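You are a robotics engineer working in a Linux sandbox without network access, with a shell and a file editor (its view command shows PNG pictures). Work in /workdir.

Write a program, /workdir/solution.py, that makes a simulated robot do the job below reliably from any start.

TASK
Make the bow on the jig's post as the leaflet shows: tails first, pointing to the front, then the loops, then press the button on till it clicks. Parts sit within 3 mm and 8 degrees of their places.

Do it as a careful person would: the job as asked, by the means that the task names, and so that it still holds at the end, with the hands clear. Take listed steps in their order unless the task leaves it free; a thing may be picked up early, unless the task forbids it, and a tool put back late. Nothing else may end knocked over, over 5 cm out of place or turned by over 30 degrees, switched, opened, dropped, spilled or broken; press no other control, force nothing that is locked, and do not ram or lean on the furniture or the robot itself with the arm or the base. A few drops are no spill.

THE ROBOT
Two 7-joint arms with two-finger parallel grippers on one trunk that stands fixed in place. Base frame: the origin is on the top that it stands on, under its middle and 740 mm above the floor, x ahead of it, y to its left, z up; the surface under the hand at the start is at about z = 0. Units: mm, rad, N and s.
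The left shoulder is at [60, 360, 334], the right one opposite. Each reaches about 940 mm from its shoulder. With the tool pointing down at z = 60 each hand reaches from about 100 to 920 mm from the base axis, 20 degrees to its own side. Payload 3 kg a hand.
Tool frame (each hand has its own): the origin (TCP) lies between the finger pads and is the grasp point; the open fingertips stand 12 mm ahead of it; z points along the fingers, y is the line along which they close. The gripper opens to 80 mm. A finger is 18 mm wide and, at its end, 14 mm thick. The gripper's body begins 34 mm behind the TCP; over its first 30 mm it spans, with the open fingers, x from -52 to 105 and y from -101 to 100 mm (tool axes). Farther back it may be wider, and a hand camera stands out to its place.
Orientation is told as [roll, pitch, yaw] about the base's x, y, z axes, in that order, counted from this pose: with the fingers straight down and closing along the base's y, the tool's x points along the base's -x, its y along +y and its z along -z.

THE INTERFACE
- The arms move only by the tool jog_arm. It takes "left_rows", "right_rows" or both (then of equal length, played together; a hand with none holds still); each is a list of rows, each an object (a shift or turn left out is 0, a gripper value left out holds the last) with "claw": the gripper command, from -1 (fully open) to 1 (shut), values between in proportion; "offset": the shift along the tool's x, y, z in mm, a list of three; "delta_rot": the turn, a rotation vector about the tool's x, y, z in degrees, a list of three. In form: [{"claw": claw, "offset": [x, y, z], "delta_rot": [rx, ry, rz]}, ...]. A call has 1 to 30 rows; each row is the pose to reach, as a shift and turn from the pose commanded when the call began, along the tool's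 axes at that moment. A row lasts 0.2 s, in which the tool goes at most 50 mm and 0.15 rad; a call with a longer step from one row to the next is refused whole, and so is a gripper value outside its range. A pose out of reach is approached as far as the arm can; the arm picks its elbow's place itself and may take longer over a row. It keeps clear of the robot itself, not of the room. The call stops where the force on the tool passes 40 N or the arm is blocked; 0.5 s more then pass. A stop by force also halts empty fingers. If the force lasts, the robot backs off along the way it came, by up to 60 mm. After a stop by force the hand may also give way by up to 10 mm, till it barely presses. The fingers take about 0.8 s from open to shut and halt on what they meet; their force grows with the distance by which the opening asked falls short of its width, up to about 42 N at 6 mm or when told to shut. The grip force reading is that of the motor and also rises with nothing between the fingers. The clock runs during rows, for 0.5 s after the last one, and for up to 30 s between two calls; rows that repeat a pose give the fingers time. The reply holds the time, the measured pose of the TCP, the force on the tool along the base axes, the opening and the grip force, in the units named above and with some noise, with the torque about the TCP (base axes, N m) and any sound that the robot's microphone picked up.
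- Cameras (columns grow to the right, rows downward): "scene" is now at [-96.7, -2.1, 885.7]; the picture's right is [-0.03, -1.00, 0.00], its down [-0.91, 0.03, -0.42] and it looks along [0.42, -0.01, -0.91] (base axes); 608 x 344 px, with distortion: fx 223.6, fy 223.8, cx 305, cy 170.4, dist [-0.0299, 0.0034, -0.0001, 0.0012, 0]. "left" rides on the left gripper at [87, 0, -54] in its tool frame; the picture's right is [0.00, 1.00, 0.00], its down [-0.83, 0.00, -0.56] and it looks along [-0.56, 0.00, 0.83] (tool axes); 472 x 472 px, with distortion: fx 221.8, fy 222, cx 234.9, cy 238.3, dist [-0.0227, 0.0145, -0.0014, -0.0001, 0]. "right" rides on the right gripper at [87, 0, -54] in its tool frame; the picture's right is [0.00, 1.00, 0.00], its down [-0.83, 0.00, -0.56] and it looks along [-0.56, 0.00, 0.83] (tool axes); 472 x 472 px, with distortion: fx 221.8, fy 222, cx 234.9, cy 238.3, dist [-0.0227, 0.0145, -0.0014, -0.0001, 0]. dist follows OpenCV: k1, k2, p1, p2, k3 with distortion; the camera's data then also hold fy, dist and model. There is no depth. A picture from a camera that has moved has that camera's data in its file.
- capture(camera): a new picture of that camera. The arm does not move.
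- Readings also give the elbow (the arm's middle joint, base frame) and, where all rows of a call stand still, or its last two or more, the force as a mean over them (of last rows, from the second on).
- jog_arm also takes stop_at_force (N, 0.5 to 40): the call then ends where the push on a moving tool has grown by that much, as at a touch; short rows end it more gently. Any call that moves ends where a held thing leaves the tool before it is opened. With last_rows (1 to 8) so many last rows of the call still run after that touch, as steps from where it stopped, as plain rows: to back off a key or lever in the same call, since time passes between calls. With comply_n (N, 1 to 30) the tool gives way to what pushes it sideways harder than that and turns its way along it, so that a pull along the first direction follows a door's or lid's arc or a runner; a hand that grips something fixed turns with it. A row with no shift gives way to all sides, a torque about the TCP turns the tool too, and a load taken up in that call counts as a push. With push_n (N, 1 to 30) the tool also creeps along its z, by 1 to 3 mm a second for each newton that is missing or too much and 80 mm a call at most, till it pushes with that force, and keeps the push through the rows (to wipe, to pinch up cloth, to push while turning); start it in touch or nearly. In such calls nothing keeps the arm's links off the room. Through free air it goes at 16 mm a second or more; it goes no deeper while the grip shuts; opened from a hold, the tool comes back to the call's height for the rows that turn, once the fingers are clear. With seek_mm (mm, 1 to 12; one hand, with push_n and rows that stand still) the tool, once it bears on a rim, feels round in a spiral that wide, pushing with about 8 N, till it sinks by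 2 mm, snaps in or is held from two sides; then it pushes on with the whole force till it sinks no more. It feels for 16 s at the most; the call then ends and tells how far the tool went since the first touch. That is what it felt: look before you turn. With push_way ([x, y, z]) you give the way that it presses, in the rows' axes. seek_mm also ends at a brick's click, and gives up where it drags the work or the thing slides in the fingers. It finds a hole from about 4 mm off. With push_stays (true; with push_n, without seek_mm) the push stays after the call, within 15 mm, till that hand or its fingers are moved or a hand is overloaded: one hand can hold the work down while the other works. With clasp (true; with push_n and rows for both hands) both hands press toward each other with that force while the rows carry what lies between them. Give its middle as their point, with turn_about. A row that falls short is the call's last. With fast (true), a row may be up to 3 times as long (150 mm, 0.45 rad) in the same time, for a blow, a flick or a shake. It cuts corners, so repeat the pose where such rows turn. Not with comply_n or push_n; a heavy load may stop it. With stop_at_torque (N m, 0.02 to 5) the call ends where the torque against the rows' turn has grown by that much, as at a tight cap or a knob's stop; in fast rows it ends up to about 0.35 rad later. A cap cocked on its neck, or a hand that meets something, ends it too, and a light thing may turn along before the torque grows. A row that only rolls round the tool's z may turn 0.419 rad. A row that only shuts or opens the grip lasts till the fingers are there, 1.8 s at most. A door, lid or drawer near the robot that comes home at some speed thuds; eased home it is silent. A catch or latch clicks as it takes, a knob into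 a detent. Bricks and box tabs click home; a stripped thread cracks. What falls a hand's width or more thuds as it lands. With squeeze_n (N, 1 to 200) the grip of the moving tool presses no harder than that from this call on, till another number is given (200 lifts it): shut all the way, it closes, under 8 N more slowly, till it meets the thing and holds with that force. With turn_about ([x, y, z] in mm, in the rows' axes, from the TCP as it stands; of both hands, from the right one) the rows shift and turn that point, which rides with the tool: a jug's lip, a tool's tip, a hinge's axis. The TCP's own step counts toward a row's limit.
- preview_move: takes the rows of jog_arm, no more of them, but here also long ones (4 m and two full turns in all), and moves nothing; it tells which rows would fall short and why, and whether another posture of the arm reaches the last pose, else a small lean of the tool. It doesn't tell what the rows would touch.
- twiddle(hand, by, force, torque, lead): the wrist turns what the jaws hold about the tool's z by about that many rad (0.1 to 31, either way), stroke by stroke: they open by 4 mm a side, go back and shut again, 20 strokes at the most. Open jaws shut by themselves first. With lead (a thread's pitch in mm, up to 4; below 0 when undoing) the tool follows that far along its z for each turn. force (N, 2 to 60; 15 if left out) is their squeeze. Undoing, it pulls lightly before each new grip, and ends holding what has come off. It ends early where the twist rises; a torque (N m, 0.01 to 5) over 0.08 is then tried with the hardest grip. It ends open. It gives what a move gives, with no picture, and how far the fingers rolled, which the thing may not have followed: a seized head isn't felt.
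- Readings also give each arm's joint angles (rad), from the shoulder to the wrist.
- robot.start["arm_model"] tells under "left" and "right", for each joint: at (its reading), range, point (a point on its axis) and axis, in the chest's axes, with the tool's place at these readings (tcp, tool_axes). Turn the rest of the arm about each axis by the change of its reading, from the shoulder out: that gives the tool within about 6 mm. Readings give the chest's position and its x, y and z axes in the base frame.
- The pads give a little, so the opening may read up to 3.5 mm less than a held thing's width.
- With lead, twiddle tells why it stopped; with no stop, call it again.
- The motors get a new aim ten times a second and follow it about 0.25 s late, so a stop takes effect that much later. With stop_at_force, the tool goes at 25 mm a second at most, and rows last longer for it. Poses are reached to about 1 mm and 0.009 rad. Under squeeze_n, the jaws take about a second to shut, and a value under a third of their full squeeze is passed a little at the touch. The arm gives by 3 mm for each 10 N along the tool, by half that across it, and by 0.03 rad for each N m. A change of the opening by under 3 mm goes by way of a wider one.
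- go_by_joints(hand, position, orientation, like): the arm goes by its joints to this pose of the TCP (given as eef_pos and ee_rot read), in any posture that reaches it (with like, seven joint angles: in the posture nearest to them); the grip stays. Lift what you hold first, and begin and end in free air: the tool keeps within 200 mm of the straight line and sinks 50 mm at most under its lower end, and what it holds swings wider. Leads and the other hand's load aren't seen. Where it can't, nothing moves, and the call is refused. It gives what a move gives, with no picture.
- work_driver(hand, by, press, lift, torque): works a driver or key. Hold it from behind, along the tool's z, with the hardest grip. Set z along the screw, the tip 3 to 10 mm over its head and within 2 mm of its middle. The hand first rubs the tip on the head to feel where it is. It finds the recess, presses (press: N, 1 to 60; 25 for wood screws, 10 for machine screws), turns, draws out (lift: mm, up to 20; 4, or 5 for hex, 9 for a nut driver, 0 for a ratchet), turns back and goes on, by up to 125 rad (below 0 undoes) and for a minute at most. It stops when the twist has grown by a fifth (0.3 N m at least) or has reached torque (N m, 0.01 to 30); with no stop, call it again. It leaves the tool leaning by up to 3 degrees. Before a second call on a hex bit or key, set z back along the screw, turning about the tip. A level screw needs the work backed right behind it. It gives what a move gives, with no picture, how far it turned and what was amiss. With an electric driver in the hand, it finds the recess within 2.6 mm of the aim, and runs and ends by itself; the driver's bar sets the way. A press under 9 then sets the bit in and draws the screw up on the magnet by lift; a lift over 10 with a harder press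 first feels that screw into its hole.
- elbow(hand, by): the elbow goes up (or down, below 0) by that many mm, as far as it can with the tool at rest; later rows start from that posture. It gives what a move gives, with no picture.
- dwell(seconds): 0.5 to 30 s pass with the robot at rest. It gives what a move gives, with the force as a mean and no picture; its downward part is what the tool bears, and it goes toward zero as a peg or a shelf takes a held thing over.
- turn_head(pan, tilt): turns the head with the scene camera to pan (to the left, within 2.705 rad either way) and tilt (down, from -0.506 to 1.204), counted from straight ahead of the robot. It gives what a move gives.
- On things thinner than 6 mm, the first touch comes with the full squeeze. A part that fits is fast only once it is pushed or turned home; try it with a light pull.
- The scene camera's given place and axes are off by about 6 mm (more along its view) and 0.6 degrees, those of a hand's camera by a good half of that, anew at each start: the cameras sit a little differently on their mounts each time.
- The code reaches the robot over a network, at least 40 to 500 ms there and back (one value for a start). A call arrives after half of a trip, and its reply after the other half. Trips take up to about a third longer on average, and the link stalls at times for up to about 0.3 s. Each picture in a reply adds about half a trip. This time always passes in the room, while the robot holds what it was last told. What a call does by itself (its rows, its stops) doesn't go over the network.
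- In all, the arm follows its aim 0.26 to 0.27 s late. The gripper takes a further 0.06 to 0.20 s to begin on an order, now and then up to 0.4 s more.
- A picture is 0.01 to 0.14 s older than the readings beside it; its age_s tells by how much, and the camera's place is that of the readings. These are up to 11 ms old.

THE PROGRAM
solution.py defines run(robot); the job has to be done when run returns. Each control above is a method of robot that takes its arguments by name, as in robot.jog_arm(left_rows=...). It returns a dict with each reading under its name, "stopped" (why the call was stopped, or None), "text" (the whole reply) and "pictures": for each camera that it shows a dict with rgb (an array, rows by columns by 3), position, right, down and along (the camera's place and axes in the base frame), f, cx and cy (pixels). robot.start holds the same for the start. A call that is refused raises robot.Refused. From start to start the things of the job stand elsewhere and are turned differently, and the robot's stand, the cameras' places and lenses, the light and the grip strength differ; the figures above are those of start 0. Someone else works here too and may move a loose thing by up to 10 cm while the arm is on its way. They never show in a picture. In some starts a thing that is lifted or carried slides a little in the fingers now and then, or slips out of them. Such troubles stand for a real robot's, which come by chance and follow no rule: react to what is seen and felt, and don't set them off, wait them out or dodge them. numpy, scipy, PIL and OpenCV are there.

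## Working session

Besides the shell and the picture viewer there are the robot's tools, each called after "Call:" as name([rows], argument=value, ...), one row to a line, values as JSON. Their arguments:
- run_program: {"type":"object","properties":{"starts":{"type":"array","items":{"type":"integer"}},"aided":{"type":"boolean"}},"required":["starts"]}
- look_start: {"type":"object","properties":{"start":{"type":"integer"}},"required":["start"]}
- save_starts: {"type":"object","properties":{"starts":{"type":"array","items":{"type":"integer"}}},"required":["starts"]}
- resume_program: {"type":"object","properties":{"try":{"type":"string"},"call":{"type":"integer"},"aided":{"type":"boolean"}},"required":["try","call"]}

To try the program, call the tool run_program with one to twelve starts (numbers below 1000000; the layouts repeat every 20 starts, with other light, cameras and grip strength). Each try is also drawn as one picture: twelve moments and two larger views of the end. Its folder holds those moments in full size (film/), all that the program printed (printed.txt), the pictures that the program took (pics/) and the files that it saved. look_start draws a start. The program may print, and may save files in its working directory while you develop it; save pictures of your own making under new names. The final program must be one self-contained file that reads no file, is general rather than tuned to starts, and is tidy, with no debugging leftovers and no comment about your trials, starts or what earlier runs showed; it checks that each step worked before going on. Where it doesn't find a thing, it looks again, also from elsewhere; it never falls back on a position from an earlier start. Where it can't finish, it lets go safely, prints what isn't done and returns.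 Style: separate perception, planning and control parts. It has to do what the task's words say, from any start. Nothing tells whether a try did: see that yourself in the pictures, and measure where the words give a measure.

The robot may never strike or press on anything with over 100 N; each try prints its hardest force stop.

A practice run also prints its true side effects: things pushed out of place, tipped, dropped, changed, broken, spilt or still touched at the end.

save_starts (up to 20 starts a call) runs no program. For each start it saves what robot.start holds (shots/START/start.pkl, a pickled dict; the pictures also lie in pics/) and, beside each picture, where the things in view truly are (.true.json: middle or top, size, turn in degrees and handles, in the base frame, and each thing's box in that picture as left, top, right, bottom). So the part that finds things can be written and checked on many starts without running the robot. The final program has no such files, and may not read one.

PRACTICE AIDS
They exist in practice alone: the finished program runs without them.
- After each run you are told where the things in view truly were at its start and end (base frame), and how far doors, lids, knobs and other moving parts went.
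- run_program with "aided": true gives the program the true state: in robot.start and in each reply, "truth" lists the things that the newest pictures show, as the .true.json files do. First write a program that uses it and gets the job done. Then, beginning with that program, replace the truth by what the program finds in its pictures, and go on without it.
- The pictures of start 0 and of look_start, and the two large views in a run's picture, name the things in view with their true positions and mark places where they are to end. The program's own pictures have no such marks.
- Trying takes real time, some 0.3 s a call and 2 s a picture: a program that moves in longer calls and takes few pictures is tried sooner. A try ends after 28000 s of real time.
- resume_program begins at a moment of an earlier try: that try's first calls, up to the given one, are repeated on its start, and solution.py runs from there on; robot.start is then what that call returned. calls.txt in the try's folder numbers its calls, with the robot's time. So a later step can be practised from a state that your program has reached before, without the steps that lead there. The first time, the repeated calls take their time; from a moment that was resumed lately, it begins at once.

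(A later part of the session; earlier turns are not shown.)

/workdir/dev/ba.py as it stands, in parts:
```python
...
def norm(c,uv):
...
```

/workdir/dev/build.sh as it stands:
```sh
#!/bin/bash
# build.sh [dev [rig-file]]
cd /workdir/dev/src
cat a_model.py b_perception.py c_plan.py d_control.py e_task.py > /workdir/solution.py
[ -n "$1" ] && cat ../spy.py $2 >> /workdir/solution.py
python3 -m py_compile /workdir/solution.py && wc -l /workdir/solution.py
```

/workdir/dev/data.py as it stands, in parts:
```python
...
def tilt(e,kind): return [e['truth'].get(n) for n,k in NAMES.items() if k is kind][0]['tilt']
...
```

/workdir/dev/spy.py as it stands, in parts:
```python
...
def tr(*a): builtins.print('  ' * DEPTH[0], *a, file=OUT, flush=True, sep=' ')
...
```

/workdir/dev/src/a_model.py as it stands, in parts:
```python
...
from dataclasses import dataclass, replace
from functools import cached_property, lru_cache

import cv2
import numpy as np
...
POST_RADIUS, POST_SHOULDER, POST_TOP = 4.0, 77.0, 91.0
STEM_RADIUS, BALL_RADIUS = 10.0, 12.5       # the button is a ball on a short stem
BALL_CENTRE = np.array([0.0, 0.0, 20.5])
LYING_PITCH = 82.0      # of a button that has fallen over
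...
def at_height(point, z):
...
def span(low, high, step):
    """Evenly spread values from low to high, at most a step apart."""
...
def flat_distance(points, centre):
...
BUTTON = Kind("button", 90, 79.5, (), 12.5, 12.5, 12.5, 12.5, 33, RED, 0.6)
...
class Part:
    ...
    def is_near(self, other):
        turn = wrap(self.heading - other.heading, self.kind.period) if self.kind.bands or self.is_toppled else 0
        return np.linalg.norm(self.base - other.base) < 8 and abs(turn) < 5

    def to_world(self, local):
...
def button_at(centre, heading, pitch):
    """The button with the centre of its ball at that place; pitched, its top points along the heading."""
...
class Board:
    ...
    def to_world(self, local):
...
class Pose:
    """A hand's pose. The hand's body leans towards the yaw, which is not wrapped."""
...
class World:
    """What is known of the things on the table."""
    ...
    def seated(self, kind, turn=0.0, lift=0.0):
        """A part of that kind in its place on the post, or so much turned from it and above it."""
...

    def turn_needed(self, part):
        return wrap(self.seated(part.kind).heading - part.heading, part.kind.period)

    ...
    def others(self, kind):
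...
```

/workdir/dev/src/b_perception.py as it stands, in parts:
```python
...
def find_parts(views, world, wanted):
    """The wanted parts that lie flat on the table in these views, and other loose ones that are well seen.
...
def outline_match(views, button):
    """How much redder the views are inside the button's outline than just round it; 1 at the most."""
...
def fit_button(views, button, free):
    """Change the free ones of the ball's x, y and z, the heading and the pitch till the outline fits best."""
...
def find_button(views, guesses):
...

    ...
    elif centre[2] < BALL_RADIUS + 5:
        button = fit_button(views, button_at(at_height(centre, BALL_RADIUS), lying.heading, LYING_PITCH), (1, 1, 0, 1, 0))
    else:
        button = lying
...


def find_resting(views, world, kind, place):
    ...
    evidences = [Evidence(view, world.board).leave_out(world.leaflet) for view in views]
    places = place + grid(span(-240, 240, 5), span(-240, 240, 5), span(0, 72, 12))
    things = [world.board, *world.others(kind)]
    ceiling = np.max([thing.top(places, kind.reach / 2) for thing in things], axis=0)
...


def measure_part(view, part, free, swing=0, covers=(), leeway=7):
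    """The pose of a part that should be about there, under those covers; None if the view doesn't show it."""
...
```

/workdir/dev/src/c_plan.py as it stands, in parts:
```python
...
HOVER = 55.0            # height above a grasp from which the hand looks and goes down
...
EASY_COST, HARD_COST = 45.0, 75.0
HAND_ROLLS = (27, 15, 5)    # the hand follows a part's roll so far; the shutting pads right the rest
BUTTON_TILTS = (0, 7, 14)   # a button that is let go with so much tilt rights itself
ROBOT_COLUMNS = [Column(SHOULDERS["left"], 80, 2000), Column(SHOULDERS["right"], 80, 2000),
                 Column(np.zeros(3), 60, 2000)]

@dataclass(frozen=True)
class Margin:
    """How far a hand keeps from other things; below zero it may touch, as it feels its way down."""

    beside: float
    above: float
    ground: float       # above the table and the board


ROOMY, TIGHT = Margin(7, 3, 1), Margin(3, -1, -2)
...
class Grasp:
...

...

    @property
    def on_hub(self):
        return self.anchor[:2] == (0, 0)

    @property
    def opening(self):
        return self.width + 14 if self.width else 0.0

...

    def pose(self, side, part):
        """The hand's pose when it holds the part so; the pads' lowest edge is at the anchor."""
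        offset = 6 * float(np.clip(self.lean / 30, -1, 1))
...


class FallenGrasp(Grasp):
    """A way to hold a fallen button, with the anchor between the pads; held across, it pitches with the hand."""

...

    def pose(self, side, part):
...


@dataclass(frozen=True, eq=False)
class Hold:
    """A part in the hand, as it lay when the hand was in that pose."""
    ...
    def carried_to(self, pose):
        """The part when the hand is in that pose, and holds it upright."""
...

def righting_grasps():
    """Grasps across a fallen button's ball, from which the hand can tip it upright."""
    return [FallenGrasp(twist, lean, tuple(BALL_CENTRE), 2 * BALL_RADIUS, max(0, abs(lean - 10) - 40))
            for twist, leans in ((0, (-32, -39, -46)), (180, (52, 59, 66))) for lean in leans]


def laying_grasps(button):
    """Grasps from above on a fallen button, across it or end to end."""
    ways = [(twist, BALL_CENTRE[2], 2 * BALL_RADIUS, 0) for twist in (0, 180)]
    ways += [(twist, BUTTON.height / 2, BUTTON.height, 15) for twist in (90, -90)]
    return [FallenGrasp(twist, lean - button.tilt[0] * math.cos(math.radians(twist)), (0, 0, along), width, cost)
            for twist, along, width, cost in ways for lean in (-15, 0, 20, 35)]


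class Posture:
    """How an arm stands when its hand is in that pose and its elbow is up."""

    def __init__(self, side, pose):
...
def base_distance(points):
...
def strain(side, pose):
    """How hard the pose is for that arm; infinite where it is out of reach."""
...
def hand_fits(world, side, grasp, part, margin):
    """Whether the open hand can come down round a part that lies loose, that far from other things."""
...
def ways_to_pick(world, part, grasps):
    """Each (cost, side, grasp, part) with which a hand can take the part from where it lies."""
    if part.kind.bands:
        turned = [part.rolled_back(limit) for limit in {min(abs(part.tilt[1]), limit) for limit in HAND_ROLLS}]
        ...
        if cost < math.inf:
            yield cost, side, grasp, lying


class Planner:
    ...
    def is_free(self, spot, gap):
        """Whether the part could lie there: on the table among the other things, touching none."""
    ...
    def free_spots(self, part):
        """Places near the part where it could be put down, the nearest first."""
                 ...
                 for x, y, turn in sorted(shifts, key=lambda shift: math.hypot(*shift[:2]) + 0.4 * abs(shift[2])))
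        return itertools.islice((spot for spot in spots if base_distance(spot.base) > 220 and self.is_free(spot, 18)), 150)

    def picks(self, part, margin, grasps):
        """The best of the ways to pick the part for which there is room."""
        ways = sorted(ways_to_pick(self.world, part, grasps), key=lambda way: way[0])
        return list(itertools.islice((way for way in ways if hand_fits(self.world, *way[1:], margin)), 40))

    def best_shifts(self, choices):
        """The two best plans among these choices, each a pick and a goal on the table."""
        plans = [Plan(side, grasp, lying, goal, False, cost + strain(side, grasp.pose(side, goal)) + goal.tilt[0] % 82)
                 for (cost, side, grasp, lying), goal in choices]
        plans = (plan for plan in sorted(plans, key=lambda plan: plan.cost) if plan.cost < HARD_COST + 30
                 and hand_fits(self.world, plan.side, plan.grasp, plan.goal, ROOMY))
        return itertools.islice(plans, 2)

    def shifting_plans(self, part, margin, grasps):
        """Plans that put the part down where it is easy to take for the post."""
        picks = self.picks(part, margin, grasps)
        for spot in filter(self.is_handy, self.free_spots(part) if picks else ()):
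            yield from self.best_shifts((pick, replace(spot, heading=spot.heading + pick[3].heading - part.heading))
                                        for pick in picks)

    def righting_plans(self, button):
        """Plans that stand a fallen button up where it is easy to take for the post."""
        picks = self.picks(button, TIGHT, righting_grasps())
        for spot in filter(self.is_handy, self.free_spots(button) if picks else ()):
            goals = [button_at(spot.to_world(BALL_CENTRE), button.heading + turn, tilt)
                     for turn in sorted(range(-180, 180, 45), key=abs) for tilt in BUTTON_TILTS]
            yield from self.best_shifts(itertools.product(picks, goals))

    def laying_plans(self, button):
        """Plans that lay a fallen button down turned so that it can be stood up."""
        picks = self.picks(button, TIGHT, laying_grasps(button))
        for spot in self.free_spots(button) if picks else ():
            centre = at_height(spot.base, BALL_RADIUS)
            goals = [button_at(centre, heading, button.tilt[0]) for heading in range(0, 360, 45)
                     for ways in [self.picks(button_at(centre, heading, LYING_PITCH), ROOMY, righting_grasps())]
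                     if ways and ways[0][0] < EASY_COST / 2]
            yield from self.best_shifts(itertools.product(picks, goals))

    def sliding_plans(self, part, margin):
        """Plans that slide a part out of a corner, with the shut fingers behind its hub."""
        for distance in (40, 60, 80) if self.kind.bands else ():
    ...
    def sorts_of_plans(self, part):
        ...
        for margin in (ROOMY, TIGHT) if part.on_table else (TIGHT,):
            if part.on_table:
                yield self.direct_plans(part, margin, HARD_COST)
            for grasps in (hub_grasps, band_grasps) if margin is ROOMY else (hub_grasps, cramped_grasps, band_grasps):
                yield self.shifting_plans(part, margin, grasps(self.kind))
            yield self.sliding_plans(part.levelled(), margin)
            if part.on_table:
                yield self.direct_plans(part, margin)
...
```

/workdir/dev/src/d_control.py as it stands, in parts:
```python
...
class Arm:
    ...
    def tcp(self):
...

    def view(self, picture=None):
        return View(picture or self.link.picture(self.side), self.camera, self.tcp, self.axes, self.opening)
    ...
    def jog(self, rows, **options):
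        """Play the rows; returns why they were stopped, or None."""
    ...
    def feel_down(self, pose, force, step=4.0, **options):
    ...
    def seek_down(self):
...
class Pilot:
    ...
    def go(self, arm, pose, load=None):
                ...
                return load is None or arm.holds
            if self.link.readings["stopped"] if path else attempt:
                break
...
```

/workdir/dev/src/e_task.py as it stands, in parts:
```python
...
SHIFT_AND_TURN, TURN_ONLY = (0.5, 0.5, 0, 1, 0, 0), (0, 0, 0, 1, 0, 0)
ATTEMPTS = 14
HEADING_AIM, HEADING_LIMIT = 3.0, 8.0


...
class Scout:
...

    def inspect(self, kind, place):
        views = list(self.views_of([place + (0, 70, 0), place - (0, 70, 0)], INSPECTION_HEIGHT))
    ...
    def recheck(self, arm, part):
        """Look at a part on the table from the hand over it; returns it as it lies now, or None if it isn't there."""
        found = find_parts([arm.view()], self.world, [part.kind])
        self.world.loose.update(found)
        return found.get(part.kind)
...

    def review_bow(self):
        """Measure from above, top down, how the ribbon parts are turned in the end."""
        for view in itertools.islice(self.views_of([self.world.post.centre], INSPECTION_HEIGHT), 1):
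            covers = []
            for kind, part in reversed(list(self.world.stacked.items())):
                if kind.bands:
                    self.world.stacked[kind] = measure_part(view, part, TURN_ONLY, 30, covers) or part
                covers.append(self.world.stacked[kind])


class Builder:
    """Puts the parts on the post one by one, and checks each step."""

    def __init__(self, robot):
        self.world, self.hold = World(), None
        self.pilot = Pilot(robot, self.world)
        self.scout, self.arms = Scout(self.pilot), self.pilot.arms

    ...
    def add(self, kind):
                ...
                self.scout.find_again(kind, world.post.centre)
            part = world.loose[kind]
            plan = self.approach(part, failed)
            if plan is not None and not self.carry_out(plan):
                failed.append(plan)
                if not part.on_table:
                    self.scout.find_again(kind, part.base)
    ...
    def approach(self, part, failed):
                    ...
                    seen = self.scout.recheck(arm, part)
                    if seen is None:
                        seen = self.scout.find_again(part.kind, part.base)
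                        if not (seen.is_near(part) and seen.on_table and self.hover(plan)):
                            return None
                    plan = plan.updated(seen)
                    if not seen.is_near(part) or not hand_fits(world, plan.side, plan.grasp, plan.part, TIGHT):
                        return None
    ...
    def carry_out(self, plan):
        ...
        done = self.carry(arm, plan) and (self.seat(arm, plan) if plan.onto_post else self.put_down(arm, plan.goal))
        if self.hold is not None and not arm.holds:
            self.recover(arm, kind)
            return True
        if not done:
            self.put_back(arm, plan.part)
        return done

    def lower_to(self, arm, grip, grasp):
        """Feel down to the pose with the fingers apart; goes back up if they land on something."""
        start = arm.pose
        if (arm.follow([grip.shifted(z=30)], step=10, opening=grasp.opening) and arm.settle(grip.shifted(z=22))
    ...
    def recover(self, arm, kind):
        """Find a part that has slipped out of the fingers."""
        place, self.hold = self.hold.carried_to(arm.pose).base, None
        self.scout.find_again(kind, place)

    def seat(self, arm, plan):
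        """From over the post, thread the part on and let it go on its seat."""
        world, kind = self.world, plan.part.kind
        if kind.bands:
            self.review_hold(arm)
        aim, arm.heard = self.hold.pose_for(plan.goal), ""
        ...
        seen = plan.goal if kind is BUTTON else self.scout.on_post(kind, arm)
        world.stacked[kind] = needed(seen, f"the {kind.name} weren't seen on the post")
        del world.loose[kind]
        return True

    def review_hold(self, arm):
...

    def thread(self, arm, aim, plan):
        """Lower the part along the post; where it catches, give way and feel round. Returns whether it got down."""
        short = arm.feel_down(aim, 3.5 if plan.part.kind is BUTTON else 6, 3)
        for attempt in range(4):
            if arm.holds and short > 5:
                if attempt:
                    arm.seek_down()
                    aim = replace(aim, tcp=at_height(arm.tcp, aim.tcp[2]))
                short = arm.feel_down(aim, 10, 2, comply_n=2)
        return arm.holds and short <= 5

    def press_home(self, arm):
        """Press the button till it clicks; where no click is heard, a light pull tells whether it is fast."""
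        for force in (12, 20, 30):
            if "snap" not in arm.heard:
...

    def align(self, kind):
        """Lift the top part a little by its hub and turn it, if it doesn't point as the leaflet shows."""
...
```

```bash
cd /workdir; cat > /tmp/e3.py <<'EOF'
exec(open('/workdir/dev/sub.py').read())
sub('a_model.py','''        return np.linalg.norm(self.base - other.base) < 8 and abs(turn) < 5
''','''        return self.on_table == other.on_table and np.linalg.norm(self.base - other.base) < 8 and abs(turn) < 5
''')
sub('a_model.py','''    def turn_needed(self, part):''','''    def stack(self, part):
        self.stacked[part.kind] = part
        self.loose.pop(part.kind, None)

    def turn_needed(self, part):''')
sub('a_model.py','''from functools import cached_property, lru_cache
''','''from functools import cached_property, lru_cache
from typing import NamedTuple
''')
# ---- perception
sub('b_perception.py','''span(-240, 240, 5), span(0, 72, 12))
    things = [world.board, *world.others(kind)]''','''span(-240, 240, 5), span(0, 96, 12))
    things = [world.board, world.post, *world.others(kind)]''')
sub('b_perception.py','''        button = fit_button(views, button_at(at_height(centre, BALL_RADIUS), lying.heading, LYING_PITCH), (1, 1, 0, 1, 0))
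''','''        on_table = button_at(at_height(centre, BALL_RADIUS), lying.heading, LYING_PITCH)
        button = fit_button(views, on_table, (1, 1, 0, 1, 0))
''')
sub('b_perception.py','''def measure_part(''','''def find_from_close(view, world, part):
    """The part and its neighbours as they lie now; the button only if its outline shows that it lies as it did."""
    if part.is_toppled:
        found = {BUTTON: fit_button([view], part, (1, 1, 0, 1, 0))}
    else:
        found = find_parts([view], world, [part.kind])
    if part.kind is BUTTON and BUTTON in found and outline_match([view], found[BUTTON]) < 0.78:
        del found[BUTTON]
    return found


def measure_part(''')
# ---- planning
between('c_plan.py','BUTTON_TILTS =','ROBOT_COLUMNS =','')
between('c_plan.py','class FallenGrasp(Grasp):','    def pose(self, side, part):\n        lean =','''@dataclass(frozen=True)
class FallenGrasp(Grasp):
    """A way to hold a fallen button, with the anchor between the pads; held across, it pitches with the hand."""

    pitch_left: float = 0.0     # when it is let go; it rights itself from a small one
    on_hub = False

''')
between('c_plan.py','def righting_grasps():','class Posture:','''def righting_grasps():
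    """Grasps across a fallen button's ball, from which the hand can tip it upright."""
    return [FallenGrasp(twist, lean, tuple(BALL_CENTRE), 2 * BALL_RADIUS, pitch, pitch_left=pitch)
            for pitch in (0, 7, 14) for twist, lean in ((0, -32 - pitch), (180, 52 + pitch))]


def laying_grasps(button):
    """Grasps from above on a fallen button: best across its ball, else aslant or end to end."""
    grasps, pitch = [], button.tilt[0]
    for twist, lean in itertools.product(range(0, 360, 45), (-15, 0, 20, 35)):
        along, width, cost = (BUTTON.height / 2, 29.5, 15) if twist % 180 else (BALL_CENTRE[2], 2 * BALL_RADIUS, 0)
        lean -= pitch * math.cos(math.radians(twist))
        grasps.append(FallenGrasp(twist, lean, (0, 0, along), width, cost + twist % 90 / 3, pitch_left=pitch))
    return grasps


''')
sub('c_plan.py','''@dataclass(frozen=True, eq=False)
class Plan:''','''class Pick(NamedTuple):
    """A way to take a part, which the hand takes to lie so."""

    cost: float
    side: str
    grasp: Grasp
    part: Part


@dataclass(frozen=True, eq=False)
class Plan:''')
sub('c_plan.py','''    """Each (cost, side, grasp, part) with which a hand can take the part from where it lies."""
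''','''    """The picks with which a hand can reach the part where it lies."""
''')
sub('c_plan.py','''            yield cost, side, grasp, lying
''','''            yield Pick(cost, side, grasp, lying)
''')
between('c_plan.py','    def picks(self, part, margin, grasps):','    def sliding_plans','''    def picks(self, part, margin, grasps):
        """The best of the picks for which there is room."""
        picks = sorted(ways_to_pick(self.world, part, grasps), key=lambda pick: pick.cost)
        fitting = (pick for pick in picks if hand_fits(self.world, pick.side, pick.grasp, pick.part, margin))
        return list(itertools.islice(fitting, 40))

    def best_shifts(self, choices):
        """The two best plans among these choices, each a pick and a goal on the table."""
        plans = [Plan(side, grasp, part, goal, False, cost + strain(side, grasp.pose(side, goal)))
                 for (cost, side, grasp, part), goal in choices]
        plans = (plan for plan in sorted(plans, key=lambda plan: plan.cost) if plan.cost < HARD_COST + 30
                 and hand_fits(self.world, plan.side, plan.grasp, plan.goal, ROOMY))
        return itertools.islice(plans, 2)

    def shifting_plans(self, part, margin, grasps):
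        """Plans that put the part down where it is easy to take for the post."""
        picks = self.picks(part, margin, grasps)
        for spot in filter(self.is_handy, self.free_spots(part) if picks else ()):
            yield from self.best_shifts((pick, replace(spot, heading=spot.heading + pick.part.heading - part.heading))
                                        for pick in picks)

    def righting_plans(self, button):
        """Plans that stand a fallen button up where it is easy to take for the post."""
        picks = self.picks(button, TIGHT, righting_grasps())
        for spot in filter(self.is_handy, self.free_spots(button) if picks else ()):
            yield from self.button_shifts(picks, spot.to_world(BALL_CENTRE), range(0, 360, 30))

    def laying_plans(self, button):
        """Plans that lay a fallen button down turned so that it can be stood up."""
        picks = self.picks(button, TIGHT, laying_grasps(button))
        for spot in self.free_spots(button) if picks else ():
            centre = at_height(spot.base, BALL_RADIUS)
            headings = [way for way in range(0, 360, 45) if self.is_easy_to_right(button_at(centre, way, LYING_PITCH))]
            yield from self.button_shifts(picks, centre, headings)

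    def button_shifts(self, picks, centre, headings):
        return self.best_shifts((pick, button_at(centre, heading, pick.grasp.pitch_left))
                                for pick, heading in itertools.product(picks, headings))

    def is_easy_to_right(self, button):
        return any(pick.cost < EASY_COST / 2 for pick in self.picks(button, ROOMY, righting_grasps()))

''')
sub('c_plan.py','''        return itertools.islice((spot for spot in spots if base_distance(spot.base) > 220 and self.is_free(spot, 18)), 150)
''','''        free = (spot for spot in spots if base_distance(spot.base) > 220 and self.is_free(spot, 18))
        return itertools.islice(free, 150)
''')
# ---- control
sub('d_control.py','''    def view(self, picture=None):''','''    @property
    def met_something(self):
        """Whether the last move was stopped, other than to keep clear of the robot itself."""
        stopped = self.link.readings["stopped"]
        return bool(stopped) and "near the robot" not in stopped

    def view(self, picture=None):''')
sub('d_control.py','''            if self.link.readings["stopped"] if path else attempt:''','''            if arm.met_something if path else attempt:''')
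# ---- task
sub('e_task.py','''    def inspect(self, kind, place):''','''    def find_dropped(self, kind, place):
        """Find a part that has got away; if it has dropped down the post onto its seat, it may stay there."""
        part, seat = self.find_again(kind, place), self.world.seated(kind)
        if kind.bands and np.linalg.norm(part.base - seat.base) < 6:
            self.world.stack(replace(seat, heading=part.heading))

    def inspect(self, kind, place):''')
sub('e_task.py','''        found = find_parts([arm.view()], self.world, [part.kind])
''','''        found = find_from_close(arm.view(), self.world, part)
''')
between('e_task.py','    def review_bow(self):','class Builder:','''    def review_bow(self):
        """Measure from above, top down, how the ribbon parts on the post are turned."""
        stacked = self.world.stacked
        for view in itertools.islice(self.views_of([self.world.post.centre], INSPECTION_HEIGHT), 1):
            covers = []
            for kind, part in reversed(list(stacked.items())):
                if kind.bands:
                    swing = 30 if covers else kind.period / 2
                    stacked[kind] = measure_part(view, part, TURN_ONLY, swing, covers) or part
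                covers.append(stacked[kind])


''')
sub('e_task.py','''        self.world, self.hold = World(), None
''','''        self.world, self.hold = World(), None
        self.bow_in_doubt = False       # after a mishap, which may have turned the top part
''')
sub('e_task.py','''            part = world.loose[kind]
            plan = self.approach(part, failed)
''','''            part = world.loose[kind]
            if self.bow_in_doubt and part.on_table:
                self.straighten()
            plan = self.approach(part, failed)
''')
sub('e_task.py','''                if part.on_table:
                    seen = self.scout.recheck(arm, part)
                    if seen is None:
                        seen = self.scout.find_again(part.kind, part.base)
                        if not (seen.is_near(part) and seen.on_table and self.hover(plan)):
''','''                if part.on_table or part.is_toppled:
                    seen = self.scout.recheck(arm, part)
                    if seen is None:
                        seen = self.scout.find_again(part.kind, part.base)
                        if not (seen.is_near(part) and self.hover(plan)):
''')
sub('e_task.py','''        if self.hold is not None and not arm.holds:
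            self.recover(arm, kind)
            return True
        if not done:
            self.put_back(arm, plan.part)
        return done
''','''        if self.hold is not None and not arm.holds:
            self.recover(arm, kind)
            return True
        if not done:
            self.bow_in_doubt = True
            self.put_back(arm, plan.part)
        elif plan.part.is_toppled:
            self.scout.find_again(kind, plan.goal.base)
        return done
''')
sub('e_task.py','''        place, self.hold = self.hold.carried_to(arm.pose).base, None
        self.scout.find_again(kind, place)
''','''        place, self.bow_in_doubt = self.hold.carried_to(arm.pose).base, True
        self.let_go(arm, max(0.0, POST_TOP + 14 - place[2]))
        self.scout.find_dropped(kind, place)
''')
sub('e_task.py','''        world.stacked[kind] = needed(seen, f"the {kind.name} weren't seen on the post")
        del world.loose[kind]
        return True
''','''        if seen is None:
            self.scout.find_dropped(kind, plan.goal.base)
        else:
            self.world.stack(seen)
        return True
''')
sub('e_task.py','''        world, kind = self.world, plan.part.kind
        if kind.bands:
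            self.review_hold(arm)''','''        kind = plan.part.kind
        if kind.bands:
            self.review_hold(arm)''')
between('e_task.py','    def thread(self, arm, aim, plan):','    def press_home','''    def thread(self, arm, aim, plan):
        """Lower the part along the post; where it catches, give way and feel round. Returns whether it got down."""
        goal, short = aim, arm.feel_down(aim, 3.5 if plan.part.kind is BUTTON else 6, 3)
        for attempt in range(5):
            if not arm.holds or flat_distance(arm.tcp, aim.tcp) > STRAY_LIMIT:
                return False
            if short <= 5 or attempt == 4:
                return short <= 5
            if attempt:
                arm.seek_down()
                goal = replace(aim, tcp=at_height(arm.tcp, aim.tcp[2]))
            short = arm.feel_down(goal, 10, 2, comply_n=2)

''')
sub('e_task.py','''    def align(self, kind):''','''    def straighten(self):
        """Look at the bow anew, and set its top part right."""
        self.bow_in_doubt = False
        if self.world.stacked:
            self.scout.review_bow()
            self.align(list(self.world.stacked)[-1])

    def align(self, kind):''')
sub('e_task.py','''ATTEMPTS = 14
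''','''ATTEMPTS = 14
STRAY_LIMIT = 7.0       # a hand that is so far off its aim has missed the post
''')
EOF
python3 /tmp/e3.py; 
(timeout 500 python3 /tmp/mct.py 0 5 > /tmp/m0.txt 2>&1 &  timeout 500 python3 /tmp/mct.py 1 5 > /tmp/m1.txt 2>&1; wait); grep -h "none\|Error\|line" /tmp/m0.txt /tmp/m1.txt; dev/build.sh; python3 dev/lint.py
```

```text
none 2 0 [342. 217.  28.] 26 NONE None t0
{'slack0': 21, 'none': 1, 'slack82': 15, 'slack14': 9, 'slack7': 4} worst 1 s
none 1 4 [342. 236.  28.] 318 NONE None t0
none 9 2 [ 570. -271.   10.] 66 NONE None t4
none 19 1 [496.  63.  10.] 226 NONE None t0
{'slack0': 23, 'slack14': 6, 'none': 3, 'slack82': 14, 'slack7': 4} worst 4 s
2106 /workdir/solution.py
unused local banded_print along
unused run
long lines []
```

```bash
cd /workdir; cat > dev/rig_topple.py <<'EOF'

def rig(spy):
    """DEV: topple the button several times."""
    import random
    global ATTEMPTS
    ATTEMPTS = 24
    rng = random.Random(int(abs(spy.start['left_eef_pos'][0]) * 10)); count = [0]; carry = Builder.carry
    def rigged_carry(self, arm, plan):
        if plan.onto_post and plan.part.kind is BUTTON and count[0] < RIG_TOPPLES:
            count[0] += 1; arm.rise(HOVER); p = arm.pose
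            to = p.tcp + rng.uniform(0, RIG_TOWARDS) * (at_height(self.world.post.centre, p.tcp[2] + 60) - p.tcp)
            for _ in range(8):
                q = Pose(to + (0, 0, 20), p.yaw + rng.uniform(-90, 90), p.lean + (42 if p.lean < 16 else -48))
                if strain(arm.side, q) < 60 and self.pilot.go(arm, q, self.hold.load): break
            arm.open(45); arm.jog([{'claw': 1.0}]); tr('RIG toppled')
            return False
        return carry(self, arm, plan)
    Builder.carry = rigged_carry
    if RIG_ONLY_BUTTON:
        def build(self): self.scout.survey(); self.add(BUTTON)
        Builder.build = build
EOF
(cat dev/rig_topple.py; echo "RIG_TOPPLES=4; RIG_TOWARDS=0.3; RIG_ONLY_BUTTON=True") > /tmp/rig.py; dev/build.sh dev /tmp/rig.py
```

```text
2235 /workdir/solution.py
```

Call:
run_program(starts=[140,141,143,147], aided=true)

```text
start 140: the program ran to its end; ended at 1356 s after 711 calls; force stops 0; side effects: none; picture: runs/038_start140/film.png
truly, at the start (base frame, mm): banded ribbon tails middle [434.0, 306.0, 6.0], turned -113.0 degrees; snowflake ribbon loops middle [197.0, 267.0, 15.0], turned -112.0 degrees; red striped ribbon loops middle [174.0, -207.0, 15.0], turned -62.0 degrees; dotted ribbon loops middle [303.0, -236.0, 15.0], turned -85.0 degrees; small lime ribbon loops middle [467.0, -249.0, 20.0], turned -118.0 degrees; red bow button middle [489.0, -362.0, 17.0], turned -75.0 degrees; bow leaflet middle [643.0, 34.0, 133.0], turned -89.0 degrees
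truly, at the end (base frame, mm): banded ribbon tails middle [434.0, 306.0, 6.0], turned -113.0 degrees; snowflake ribbon loops middle [197.0, 267.0, 15.0], turned -112.0 degrees; red striped ribbon loops middle [126.0, -143.0, 15.0], turned -65.0 degrees; dotted ribbon loops middle [303.0, -236.0, 15.0], turned -85.0 degrees; small lime ribbon loops middle [467.0, -249.0, 20.0], turned -122.0 degrees; red bow button middle [502.0, -272.0, 13.0], turned 177.0 degrees
Stopped: no hand can take the button.
Not done: the tails: not on the post; the snowflake loops: not on the post; the striped loops: not on the post; the dotted loops: not on the post; the lime loops: not on the post; the button: not on the post.
true turns [-23, -52, 55, -85, -32] calls 711 recover !take find_again !take find_again !take find_again !take find_again !take find_again !take find_again !take find_again !take find_again !take find_again !take find_again !take find_again !take find_again !take find_again !take find_again !take find_again !take find_again !take find_again !take find_again !take find_again !take find_again

start 141: the program ran to its end; ended at 660 s after 392 calls; force stops 0; side effects: none; picture: runs/038_start141/film.png
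truly, at the start (base frame, mm): banded ribbon tails middle [438.0, 588.0, 6.0], turned -87.0 degrees; red striped ribbon loops middle [224.0, 1.0, 15.0], turned -85.0 degrees; dotted ribbon loops middle [308.0, -12.0, 15.0], turned -86.0 degrees; small lime ribbon loops middle [532.0, 68.0, 20.0], turned -108.0 degrees; red bow button middle [533.0, -45.0, 17.0], turned -52.0 degrees; bow leaflet middle [643.0, 426.0, 133.0], turned -89.0 degrees; green bow back middle [360.0, 320.0, 51.0], turned -90.0 degrees
truly, at the end (base frame, mm): banded ribbon tails middle [438.0, 588.0, 6.0], turned -87.0 degrees; red striped ribbon loops middle [224.0, 1.0, 15.0], turned -85.0 degrees; dotted ribbon loops middle [308.0, -12.0, 15.0], turned -86.0 degrees; small lime ribbon loops middle [532.0, 68.0, 20.0], turned -108.0 degrees; red bow button middle [360.0, 320.0, 96.0], turned -81.0 degrees
Not done: the tails: not on the post; the snowflake loops: not on the post; the striped loops: not on the post; the dotted loops: not on the post; the lime loops: not on the post.
true turns [3, -33, 35, -86, -18] calls 392 recover recover find_again find_again find_again recover find_again find_again recover recover find_again STOP !go find_again

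start 143: the program ran to its end; ended at 263 s after 184 calls; force stops 0; side effects: none; picture: runs/038_start143/film.png
truly, at the start (base frame, mm): banded ribbon tails middle [354.0, 328.0, 6.0], turned -88.0 degrees; snowflake ribbon loops middle [200.0, 334.0, 15.0], turned -109.0 degrees; red striped ribbon loops middle [147.0, -199.0, 15.0], turned -67.0 degrees; dotted ribbon loops middle [280.0, -248.0, 15.0], turned -104.0 degrees; small lime ribbon loops middle [402.0, -194.0, 20.0], turned -81.0 degrees; red bow button middle [373.0, -309.0, 17.0], turned 132.0 degrees; bow leaflet middle [583.0, 96.0, 133.0], turned -89.0 degrees; green bow back middle [310.0, 20.0, 51.0], turned -90.0 degrees
truly, at the end (base frame, mm): banded ribbon tails middle [354.0, 328.0, 6.0], turned -88.0 degrees; snowflake ribbon loops middle [200.0, 334.0, 15.0], turned -109.0 degrees; red striped ribbon loops middle [147.0, -199.0, 15.0], turned -67.0 degrees; dotted ribbon loops middle [280.0, -248.0, 15.0], turned -104.0 degrees; small lime ribbon loops middle [402.0, -194.0, 20.0], turned -81.0 degrees; red bow button middle [310.0, 20.0, 96.0], turned -117.0 degrees; bow leaflet middle [583.0, 96.0, 133.0], turned -89.0 degrees
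Not done: the tails: not on the post; the snowflake loops: not on the post; the striped loops: not on the post; the dotted loops: not on the post; the lime loops: not on the post.
true turns [2, -49, 53, 76, 9] calls 184 slip recover find_again recover recover recover

start 147: the program ran to its end; ended at 328 s after 203 calls; force stops 0; side effects: none; picture: runs/038_start147/film.png
truly, at the start (base frame, mm): banded ribbon tails middle [435.0, 380.0, 6.0], turned -90.0 degrees; snowflake ribbon loops middle [243.0, 405.0, 15.0], turned -87.0 degrees; red striped ribbon loops middle [135.0, -134.0, 15.0], turned 92.0 degrees; dotted ribbon loops middle [266.0, -193.0, 15.0], turned -102.0 degrees; small lime ribbon loops middle [516.0, -157.0, 20.0], turned -23.0 degrees; red bow button middle [456.0, -240.0, 17.0], turned -83.0 degrees; bow leaflet middle [616.0, 150.0, 133.0], turned -90.0 degrees; green bow back middle [360.0, 120.0, 51.0], turned -90.0 degrees
truly, at the end (base frame, mm): banded ribbon tails middle [435.0, 380.0, 6.0], turned -90.0 degrees; snowflake ribbon loops middle [243.0, 405.0, 15.0], turned -87.0 degrees; red striped ribbon loops middle [135.0, -134.0, 15.0], turned 92.0 degrees; dotted ribbon loops middle [266.0, -193.0, 15.0], turned -102.0 degrees; small lime ribbon loops middle [516.0, -157.0, 20.0], turned -27.0 degrees; red bow button middle [279.0, -23.0, 13.0], turned 82.0 degrees
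Stopped: no hand can take the button.
Not done: the tails: not on the post; the snowflake loops: not on the post; the striped loops: not on the post; the dotted loops: not on the post; the lime loops: not on the post; the button: not on the post.
true turns [0, -27, 32, 78, 63] calls 203 recover find_again recover find_again find_again recover
```

```bash
cd /workdir; for s in 140 147 141; do echo "== $s"; sed -n '/RIG toppled/,$p' runs/038_start$s/trace.txt | grep -v "pic \|< hover\|> inspect\|< inspect\|> recheck\|> find_again\|= find_resting\|> approach\|< approach\|> lower_to\|< lower_to" | cut -c1-200 | head -$([ $s = 140 ] && echo 30 || echo 130); done
```

```text
== 140
   RIG toppled
   > recover(right butt) call 34
     > find_dropped(butt [ 487.6 -369.4   84.1]) call 37
       < find_again -> butt[ 278.1 -174.1   23. ] h0 ERR[-223.9   97.9   23.    -0. ] tilt90 cpu 22
     > hover(Plan(right 0/30 w24 SHIFT butt[ 238.1 -174.1    0. ] h30 c7)) call 51
     = feel_down(right Pose[ 279. -174.   49.   30.   30.    0.] 4) -> 0.4 
   > take(right Plan(right 0/30 w24 SHIFT butt[ 238.1 -174.1    0. ] h30 c7)) call 61
   < take -> False 
   < find_again -> butt[ 281.3 -175.6   27.5] h0 ERR[-220.7   96.4   27.5   -0. ] tilt90 cpu 30
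     > hover(Plan(right 0/30 w24 SHIFT butt[ 241.3 -175.6    0. ] h15 c8)) call 84
     = feel_down(right Pose[ 282. -175.   53.   15.   30.    0.] 4) -> -1.1 
   > take(right Plan(right 0/30 w24 SHIFT butt[ 241.3 -175.6    0. ] h15 c8)) call 93
   < take -> False 
   < find_again -> butt[ 278.8 -174.6   23.5] h0 ERR[-223.2   97.4   23.5   -0. ] tilt90 cpu 35
     > hover(Plan(right 0/30 w24 SHIFT butt[ 238.8 -214.6    0. ] h75 c7)) call 116
     = feel_down(right Pose[ 279. -174.   49.   75.   30.    0.] 4) -> 1.2 
   > take(right Plan(right 0/30 w24 SHIFT butt[ 238.8 -214.6    0. ] h75 c7)) call 126
   < take -> False 
   < find_again -> butt[ 277.3 -172.8   20.5] h0 ERR[-224.7   99.2   20.5   -0. ] tilt90 cpu 37
     > hover(Plan(right 0/30 w24 SHIFT butt[ 237.3 -172.8    0. ] h15 c8)) call 149
     = feel_down(right Pose[ 278. -173.   46.   15.   30.    0.] 4) -> 0.4 
   > take(right Plan(right 0/30 w24 SHIFT butt[ 237.3 -172.8    0. ] h15 c8)) call 159
   < take -> False 
       elbow right [0.391, 0.253, -0.103, 2.0, 0.145, 1.299, 0.218]
   < find_again -> butt[ 279.3 -174.8   25. ] h0 ERR[-222.7   97.2   25.    -0. ] tilt90 cpu 36
     > hover(Plan(right 0/30 w24 SHIFT butt[ 239.3 -214.8    0. ] h60 c7)) call 185
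     = feel_down(right Pose[ 280. -174.   51.   60.   30.    0.] 4) -> 0.3 
   > take(right Plan(right 0/30 w24 SHIFT butt[ 239.3 -214.8    0. ] h60 c7)) call 195
   < take -> False 
   < find_again -> butt[ 280.8 -175.6   26.5] h0 ERR[-221.2   96.4   26.5   -0. ] tilt90 cpu 33
== 147
   RIG toppled
   > recover(right butt) call 54
     > find_dropped(butt [ 453.4 -223.2   86.7]) call 57
       < find_again -> butt[ 453.4 -163.2    0. ] h0 ERR[ 0.4  0.8  0.  -0. ] tilt180 cpu 12
   > straighten() call 65
     > hover(Plan(right 0/15 w24 post butt[360.1 119.5  79.5] h90 c3)) call 65
       = find_parts([butt]) -> {lime[ 517.2 -157.7    0. ] h155 ERR[ 1.2 -0.7  0.   2.5] tilt0, butt[ 455.  -163.4    0. ] h0 ERR[ 2.   0.6  0.  -0. ] tilt180} 
     < find_again -> butt[ 454.4 -164.2    0. ] h0 ERR[ 1.4 -0.2  0.  -0. ] tilt180 cpu 8
     > hover(Plan(right 0/15 w24 post butt[360.1 119.5  79.5] h90 c3)) call 78
     = feel_down(right Pose[ 455. -164.   25.   45.   15.    0.] 4) -> 0.7 
   > take(right Plan(right 0/15 w24 post butt[360.1 119.5  79.5] h90 c3)) call 88
     = measure_part(butt[ 454.3 -164.2    0. ] h45) -> None 
   < take -> True 
   RIG toppled
   > recover(right butt) call 95
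     > find_dropped(butt [ 450.5 -174.7   82.6]) call 98
       < find_again -> butt[ 400.  -191.8    9.6] h9 t[82.  0.] ERR[-16.   -2.8   9.6  -0. ] tilt82 cpu 8
     > hover(Plan(right 0/-62.0 w25.0 SHIFT butt[ 379.7 -191.8    9.6] h0 t[82.  0.] c3)) call 106
     < recheck -> butt[ 400.2 -192.4    9.6] h12 t[82.  0.] ERR[-15.8  -3.4   9.6  -0. ] tilt82 
     = feel_down(right Pose[ 422. -188.   17.   12.   20.    0.] 4) -> 0.4 
   > take(right Plan(right 0/-62.0 w25.0 SHIFT butt[ 379.7 -191.8    9.6] h0 t[82.  0.] c3)) call 117
   < take -> True 
   > carry(right Plan(right 0/-62.0 w25.0 SHIFT butt[ 379.7 -191.8    9.6] h0 t[82.  0.] c3)) call 118
   < carry -> True 
   > put_down(right butt[ 379.7 -191.8    9.6] h0 t[82.  0.]) call 121
     = feel_down(right Pose[ 402. -192.   18.   -0.   20.   -0.] 4 3) -> 0.5 
   < put_down -> True 
   < find_again -> butt[ 379.4 -190.3    9.6] h0 t[82.  0.] ERR[-16.6  -0.3   9.6  -0. ] tilt83 cpu 9
     > hover(Plan(right 0/-39 w25.0 SHIFT butt[ 380.6 -192.5    0.2] h120 t[7. 0.] c12)) call 133
     < recheck -> butt[ 379.4 -190.9    9.6] h3 t[82.  0.] ERR[-16.6  -0.9   9.6  -0. ] tilt83 
     = feel_down(right Pose[ 403. -190.   16.    3.   43.    0.] 4) -> 0.9 
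   > take(right Plan(right 0/-39 w25.0 SHIFT butt[ 380.6 -192.5    0.2] h120 t[7. 0.] c12)) call 142
   < take -> True 
   > carry(right Plan(right 0/-39 w25.0 SHIFT butt[ 380.6 -192.5    0.2] h120 t[7. 0.] c12)) call 143
   < carry -> True 
   > put_down(right butt[ 380.6 -192.5    0.2] h120 t[7. 0.]) call 146
     = feel_down(right Pose[ 381. -193.   26.  120.  -32.    0.] 4 3) -> 0.1 
   < put_down -> True 
   < find_again -> butt[ 380.6 -194.     0. ] h0 ERR[ 0.6 -0.   0.   0. ] tilt0 cpu 10
   > straighten() call 158
     > hover(Plan(right 0/15 w24 post butt[360.1 119.5  79.5] h90 c1)) call 158
       = find_parts([butt]) -> {butt[ 380. -195.    0.] h0 ERR[ 0. -1.  0.  0.] tilt0} 
     < recheck -> butt[ 380. -195.    0.] h0 ERR[ 0. -1.  0.  0.] tilt0 
     = feel_down(right Pose[ 380. -195.   25.   90.   15.    0.] 4) -> 1.2 
   > take(right Plan(right 0/15 w24 post butt[360.1 119.5  79.5] h90 c1)) call 169
     = measure_part(butt[ 380.8 -195.    -0. ] h90) -> butt[ 381.6 -195.4   -0. ] h90 ERR[ 0.6 -1.4 -0.  -0. ] tilt0 
   < take -> True 
   RIG toppled
   > recover(right butt) call 176
     > find_dropped(butt [ 390.5 -126.    94.9]) call 179
       < find_again -> butt[262.6 -21.1   9.6] h-9 t[82.  0.] ERR[-16.4   1.9   9.6  -0. ] tilt90 cpu 20
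 > withdraw() call 199
 true turns [0, -27, 32, 78, 63] calls 203 recover find_again recover find_again find_again recover
== 141
   RIG toppled
   > recover(right butt) call 34
     > find_dropped(butt [468.8  52.2  97.2]) call 37
           elbow right [0.691, -0.586, -0.433, 2.566, -0.264, 1.133, 0.222]
       < find_again -> butt[505.3 165.7   0. ] h0 ERR[-1.7 -0.3  0.   0. ] tilt0 cpu 10
   > straighten() call 48
     > hover(Plan(right 0/-15 w24 post butt[360.1 319.9  79.5] h90 c10)) call 48
       = find_parts([butt]) -> {butt[506.9 165.4   0. ] h0 ERR[-0.1 -0.6  0.   0. ] tilt0} 
     < recheck -> butt[506.9 165.4   0. ] h0 ERR[-0.1 -0.6  0.   0. ] tilt0 
     = feel_down(right Pose[507. 165.  25.  90. -15.   0.] 4) -> 0.5 
   > take(right Plan(right 0/-15 w24 post butt[360.1 319.9  79.5] h90 c10)) call 59
     = measure_part(butt[507.4 165.5   0. ] h90) -> None 
   < take -> True 
   RIG toppled
   > recover(right butt) call 66
     > find_dropped(butt [470.9 178.5  88.4]) call 69
       < find_again -> butt[600.4 164.    9.6] h156 t[82.  0.] ERR[15.4 -7.   9.6  0. ] tilt82 cpu 17
     > hover(Plan(left 135/77.98275605729688 w29.5 SHIFT butt[620.7  84.    9.6] h180 t[82.  0.] c47)) call 83
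     < recheck -> butt[600.3 165.9   9.6] h159 t[82.  0.] ERR[15.3 -5.1  9.6  0. ] tilt82 
     > hover(Plan(right 270/-14.999999999999986 w29.5 SHIFT butt[500.6 165.9   9.6] h180 t[82.  0.] c21)) call 88
     < recheck -> butt[600.3 164.9   9.6] h159 t[82.  0.] ERR[15.3 -6.1  9.6  0. ] tilt82 
     = feel_down(right Pose[585. 170.  16.  69. -15.   0.] 4) -> 0.1 
   > take(right Plan(right 270/-14.999999999999986 w29.5 SHIFT butt[500.6 165.9   9.6] h180 t[82.  0.] c21)) call 98
   < take -> True 
   > carry(right Plan(right 270/-14.999999999999986 w29.5 SHIFT butt[500.6 165.9   9.6] h180 t[82.  0.] c21)) call 99
   < carry -> True 
   > put_down(right butt[500.6 165.9   9.6] h180 t[82.  0.]) call 102
     = feel_down(right Pose[485. 164.  17.  90. -15.   0.] 4 3) -> 0.1 
   < put_down -> True 
   < find_again -> butt[501.4 160.9   9.6] h180 t[82.  0.] ERR[16.4 -0.1  9.6  0. ] tilt90 cpu 10
     > hover(Plan(right 180/59 w25.0 SHIFT butt[498.9 160.9   0.2] h0 t[7. 0.] c40)) call 114
     < find_again -> butt[501.2 161.5   9.6] h183 t[82.  0.] ERR[16.2  0.5  9.6  0. ] tilt90 cpu 10
     > hover(Plan(right 180/59 w25.0 SHIFT butt[498.9 160.9   0.2] h0 t[7. 0.] c40)) call 127
     = feel_down(right Pose[479. 160.  17.   3. -23.   0.] 4) -> 0.1 
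   > take(right Plan(right 180/59 w25.0 SHIFT butt[498.9 160.9   0.2] h0 t[7. 0.] c40)) call 136
   < take -> True 
   > carry(right Plan(right 180/59 w25.0 SHIFT butt[498.9 160.9   0.2] h0 t[7. 0.] c40)) call 137
   < carry -> True 
   > put_down(right butt[498.9 160.9   0.2] h0 t[7. 0.]) call 141
     = feel_down(right Pose[498. 161.  24. 180.  52.   0.] 4 3) -> 3.1 
   < put_down -> True 
   < find_again -> butt[495.4 159.9   0. ] h0 ERR[ 0.4 -0.1  0.   0. ] tilt0 cpu 9
   > straighten() call 154
     > hover(Plan(right 0/-15 w24 post butt[360.1 319.9  79.5] h90 c10)) call 154
       = find_parts([butt]) -> {butt[495.3 159.2   0. ] h0 ERR[ 0.3 -0.8  0.   0. ] tilt0} 
     < recheck -> butt[495.3 159.2   0. ] h0 ERR[ 0.3 -0.8  0.   0. ] tilt0 
     = feel_down(right Pose[495. 159.  25.  90. -15.   0.] 4) -> -0.6 
   > take(right Plan(right 0/-15 w24 post butt[360.1 319.9  79.5] h90 c10)) call 165
     = measure_part(butt[495.8 159.2  -0. ] h90) -> None 
   < take -> True 
   RIG toppled
   > recover(right butt) call 172
     > find_dropped(butt [476.2 157.8  82.4]) call 175
       < find_again -> butt[489.6 149.6   9.6] h27 t[82.  0.] ERR[-13.4  -7.4   9.6   0. ] tilt90 cpu 12
     > hover(Plan(right 135/77.98275605729688 w29.5 SHIFT butt[469.3 149.6   9.6] h0 t[82.  0.] c32)) call 183
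     < recheck -> butt[488.6 150.    9.6] h24 t[82.  0.] ERR[-14.4  -7.    9.6   0. ] tilt90 
     = feel_down(right Pose[502. 157.  16. 159.  20.   0.] 4) -> 0.5 
   > take(right Plan(right 135/77.98275605729688 w29.5 SHIFT butt[469.3 149.6   9.6] h0 t[82.  0.] c32)) call 194
   < take -> True 
   > carry(right Plan(right 135/77.98275605729688 w29.5 SHIFT butt[469.3 149.6   9.6] h0 t[82.  0.] c32)) call 195
   < carry -> True 
   > put_down(right butt[469.3 149.6   9.6] h0 t[82.  0.]) call 198
     = feel_down(right Pose[484. 150.  18. 135.  20.   0.] 4 3) -> -0.1 
   < put_down -> True 
   < find_again -> butt[470.  155.6   9.6] h0 t[82.  0.] ERR[-15.    0.6   9.6  -0. ] tilt85 cpu 10
     > hover(Plan(left 180/59 w25.0 SHIFT butt[468.7 153.4   0.2] h60 t[7. 0.] c28)) call 212
     < recheck -> butt[470.  156.1   9.6] h0 t[82.  0.] ERR[-15.    1.1   9.6  -0. ] tilt85 
     = feel_down(left Pose[ 492.  156.   17. -180.  -23.    0.] 4) -> -0.2 
   > take(left Plan(left 180/59 w25.0 SHIFT butt[468.7 153.4   0.2] h60 t[7. 0.] c28)) call 222
   < take -> True 
   > carry(left Plan(left 180/59 w25.0 SHIFT butt[468.7 153.4   0.2] h60 t[7. 0.] c28)) call 223
   < carry -> True 
   > put_down(left butt[468.7 153.4   0.2] h60 t[7. 0.]) call 226
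     = feel_down(left Pose[ 468.  153.   24. -120.   52.   -0.] 4 3) -> 1.4 
   < put_down -> True 
   < find_again -> butt[466.2 149.9   0. ] h0 ERR[ 0.2 -0.1  0.   0. ] tilt0 cpu 9
   > straighten() call 238
     > hover(Plan(right 0/-15 w24 post butt[360.1 319.9  79.5] h90 c10)) call 238
       = find_parts([butt]) -> {butt[466. 149.   0.] h0 ERR[-0. -1.  0.  0.] tilt0} 
     < recheck -> butt[466. 149.   0.] h0 ERR[-0. -1.  0.  0.] tilt0 
     = feel_down(right Pose[466. 149.  25.  90. -15.   0.] 4) -> 0.1 
   > take(right Plan(right 0/-15 w24 post butt[360.1 319.9  79.5] h90 c10)) call 249
     = measure_part(butt[466.6 149.    0. ] h90) -> None 
   < take -> True 
   ['heard: thud']
   RIG toppled
   > recover(right butt) call 256
     > find_dropped(butt [442.7 158.1  89.9]) call 259
       < find_again -> butt[549.3 203.8   9.6] h171 t[82.  0.] ERR[17.3 -2.2  9.6 -0. ] tilt84 cpu 22
     > hover(Plan(right 0/-39 w25.0 SHIFT butt[507.1 202.5   0.2] h30 t[7. 0.] c37)) call 273
     < recheck -> butt[549.3 203.8   9.6] h171 t[82.  0.] ERR[17.3 -2.2  9.6 -0. ] tilt84 
     = feel_down(right Pose[526. 207.  16. 171.  43.   0.] 4) -> 0.1 
   > take(right Plan(right 0/-39 w25.0 SHIFT butt[507.1 202.5   0.2] h30 t[7. 0.] c37)) call 283
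   < take -> True 
   > carry(right Plan(right 0/-39 w25.0 SHIFT butt[507.1 202.5   0.2] h30 t[7. 0.] c37)) call 284
     = go(right Pose[507. 202.  80.  30. -32.  -0.]) -> False 
        at Pose[525. 208.  71. 171.  43.  -0.] [1.133, 0.866, -0.197, 1.566, -0.995, 0.654, -1.162]
   < carry -> False 
   > recover(right butt) call 285
     > find_dropped(butt [549.  203.7  64.4]) call 288
       < find_again -> butt[479.5 228.4   9.6] h3 t[82.  0.] ERR[-17.5   0.4   9.6   0. ] tilt84 cpu 19
     > hover(Plan(right 180/102.0 w25.0 SHIFT butt[499.8 228.4   9.6] h180 t[82.  0.] c33)) call 305
     < recheck -> butt[481.6 229.6   9.6] h-6 t[82.  0.] ERR[-15.4   1.6   9.6   0. ] tilt84 
     > hover(Plan(right 180/102.0 w25.0 SHIFT butt[501.9 229.6   9.6] h180 t[82.  0.] c35)) call 311
     < recheck -> butt[481.6 229.6   9.6] h-6 t[82.  0.] ERR[-15.4   1.6   9.6   0. ] tilt84 
     = feel_down(right Pose[500. 228.  17. 174.  20.   0.] 4) -> -0.6 
   > take(right Plan(right 180/102.0 w25.0 SHIFT butt[501.9 229.6   9.6] h180 t[82.  0.] c35)) call 320
   < take -> True 
   > carry(right Plan(right 180/102.0 w25.0 SHIFT butt[501.9 229.6   9.6] h180 t[82.  0.] c35)) call 321
   < carry -> True 
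   > put_down(right butt[501.9 229.6   9.6] h180 t[82.  0.]) call 325
     = feel_down(right Pose[483. 230.  17.   0.  20.  -0.] 4 3) -> 0.2 
   < put_down -> True 
   < find_again -> butt[503.2 230.6   9.6] h180 t[82.  0.] ERR[16.2 -0.4  9.6  0. ] tilt85 cpu 10
     > hover(Plan(right 0/-46 w25.0 SHIFT butt[500.7 226.3   0.6] h60 t[14.  0.] c40)) call 337
     < recheck -> butt[503.7 231.6   9.6] h183 t[82.  0.] ERR[16.7  0.6  9.6  0. ] tilt85 
     = feel_down(right Pose[481. 230.  16. 183.  36.   0.] 4) -> -0.5 
   > take(right Plan(right 0/-46 w25.0 SHIFT butt[500.7 226.3   0.6] h60 t[14.  0.] c40)) call 349
   < take -> True 
   > carry(right Plan(right 0/-46 w25.0 SHIFT butt[500.7 226.3   0.6] h60 t[14.  0.] c40)) call 350
   < carry -> True 
   > put_down(right butt[500.7 226.3   0.6] h60 t[14.  0.]) call 353
     = feel_down(right Pose[502. 229.  26.  60. -32.  -0.] 4 3) -> 0.8 
   < put_down -> True 
       STOP 359 stopped in row 15 (right hand): the arm was blocked (forearm on something outside); the commanded pose is now the measured one
       = go(right Pose[ 431. -280.  340.   12.    0.    0.]) -> False 
          at Pose[ 431. -268.  336.   13.   -1.    0.] [1.038, -0.696, -0.712, 2.56, -0.471, 1.173, 0.421]
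   < find_again -> butt[497.2 223.8   0. ] h0 ERR[ 1.2 -0.2  0.   0. ] tilt0 cpu 12
   > straighten() call 365
     > hover(Plan(right 0/-15 w24 post butt[360.1 319.9  79.5] h90 c12)) call 365
```

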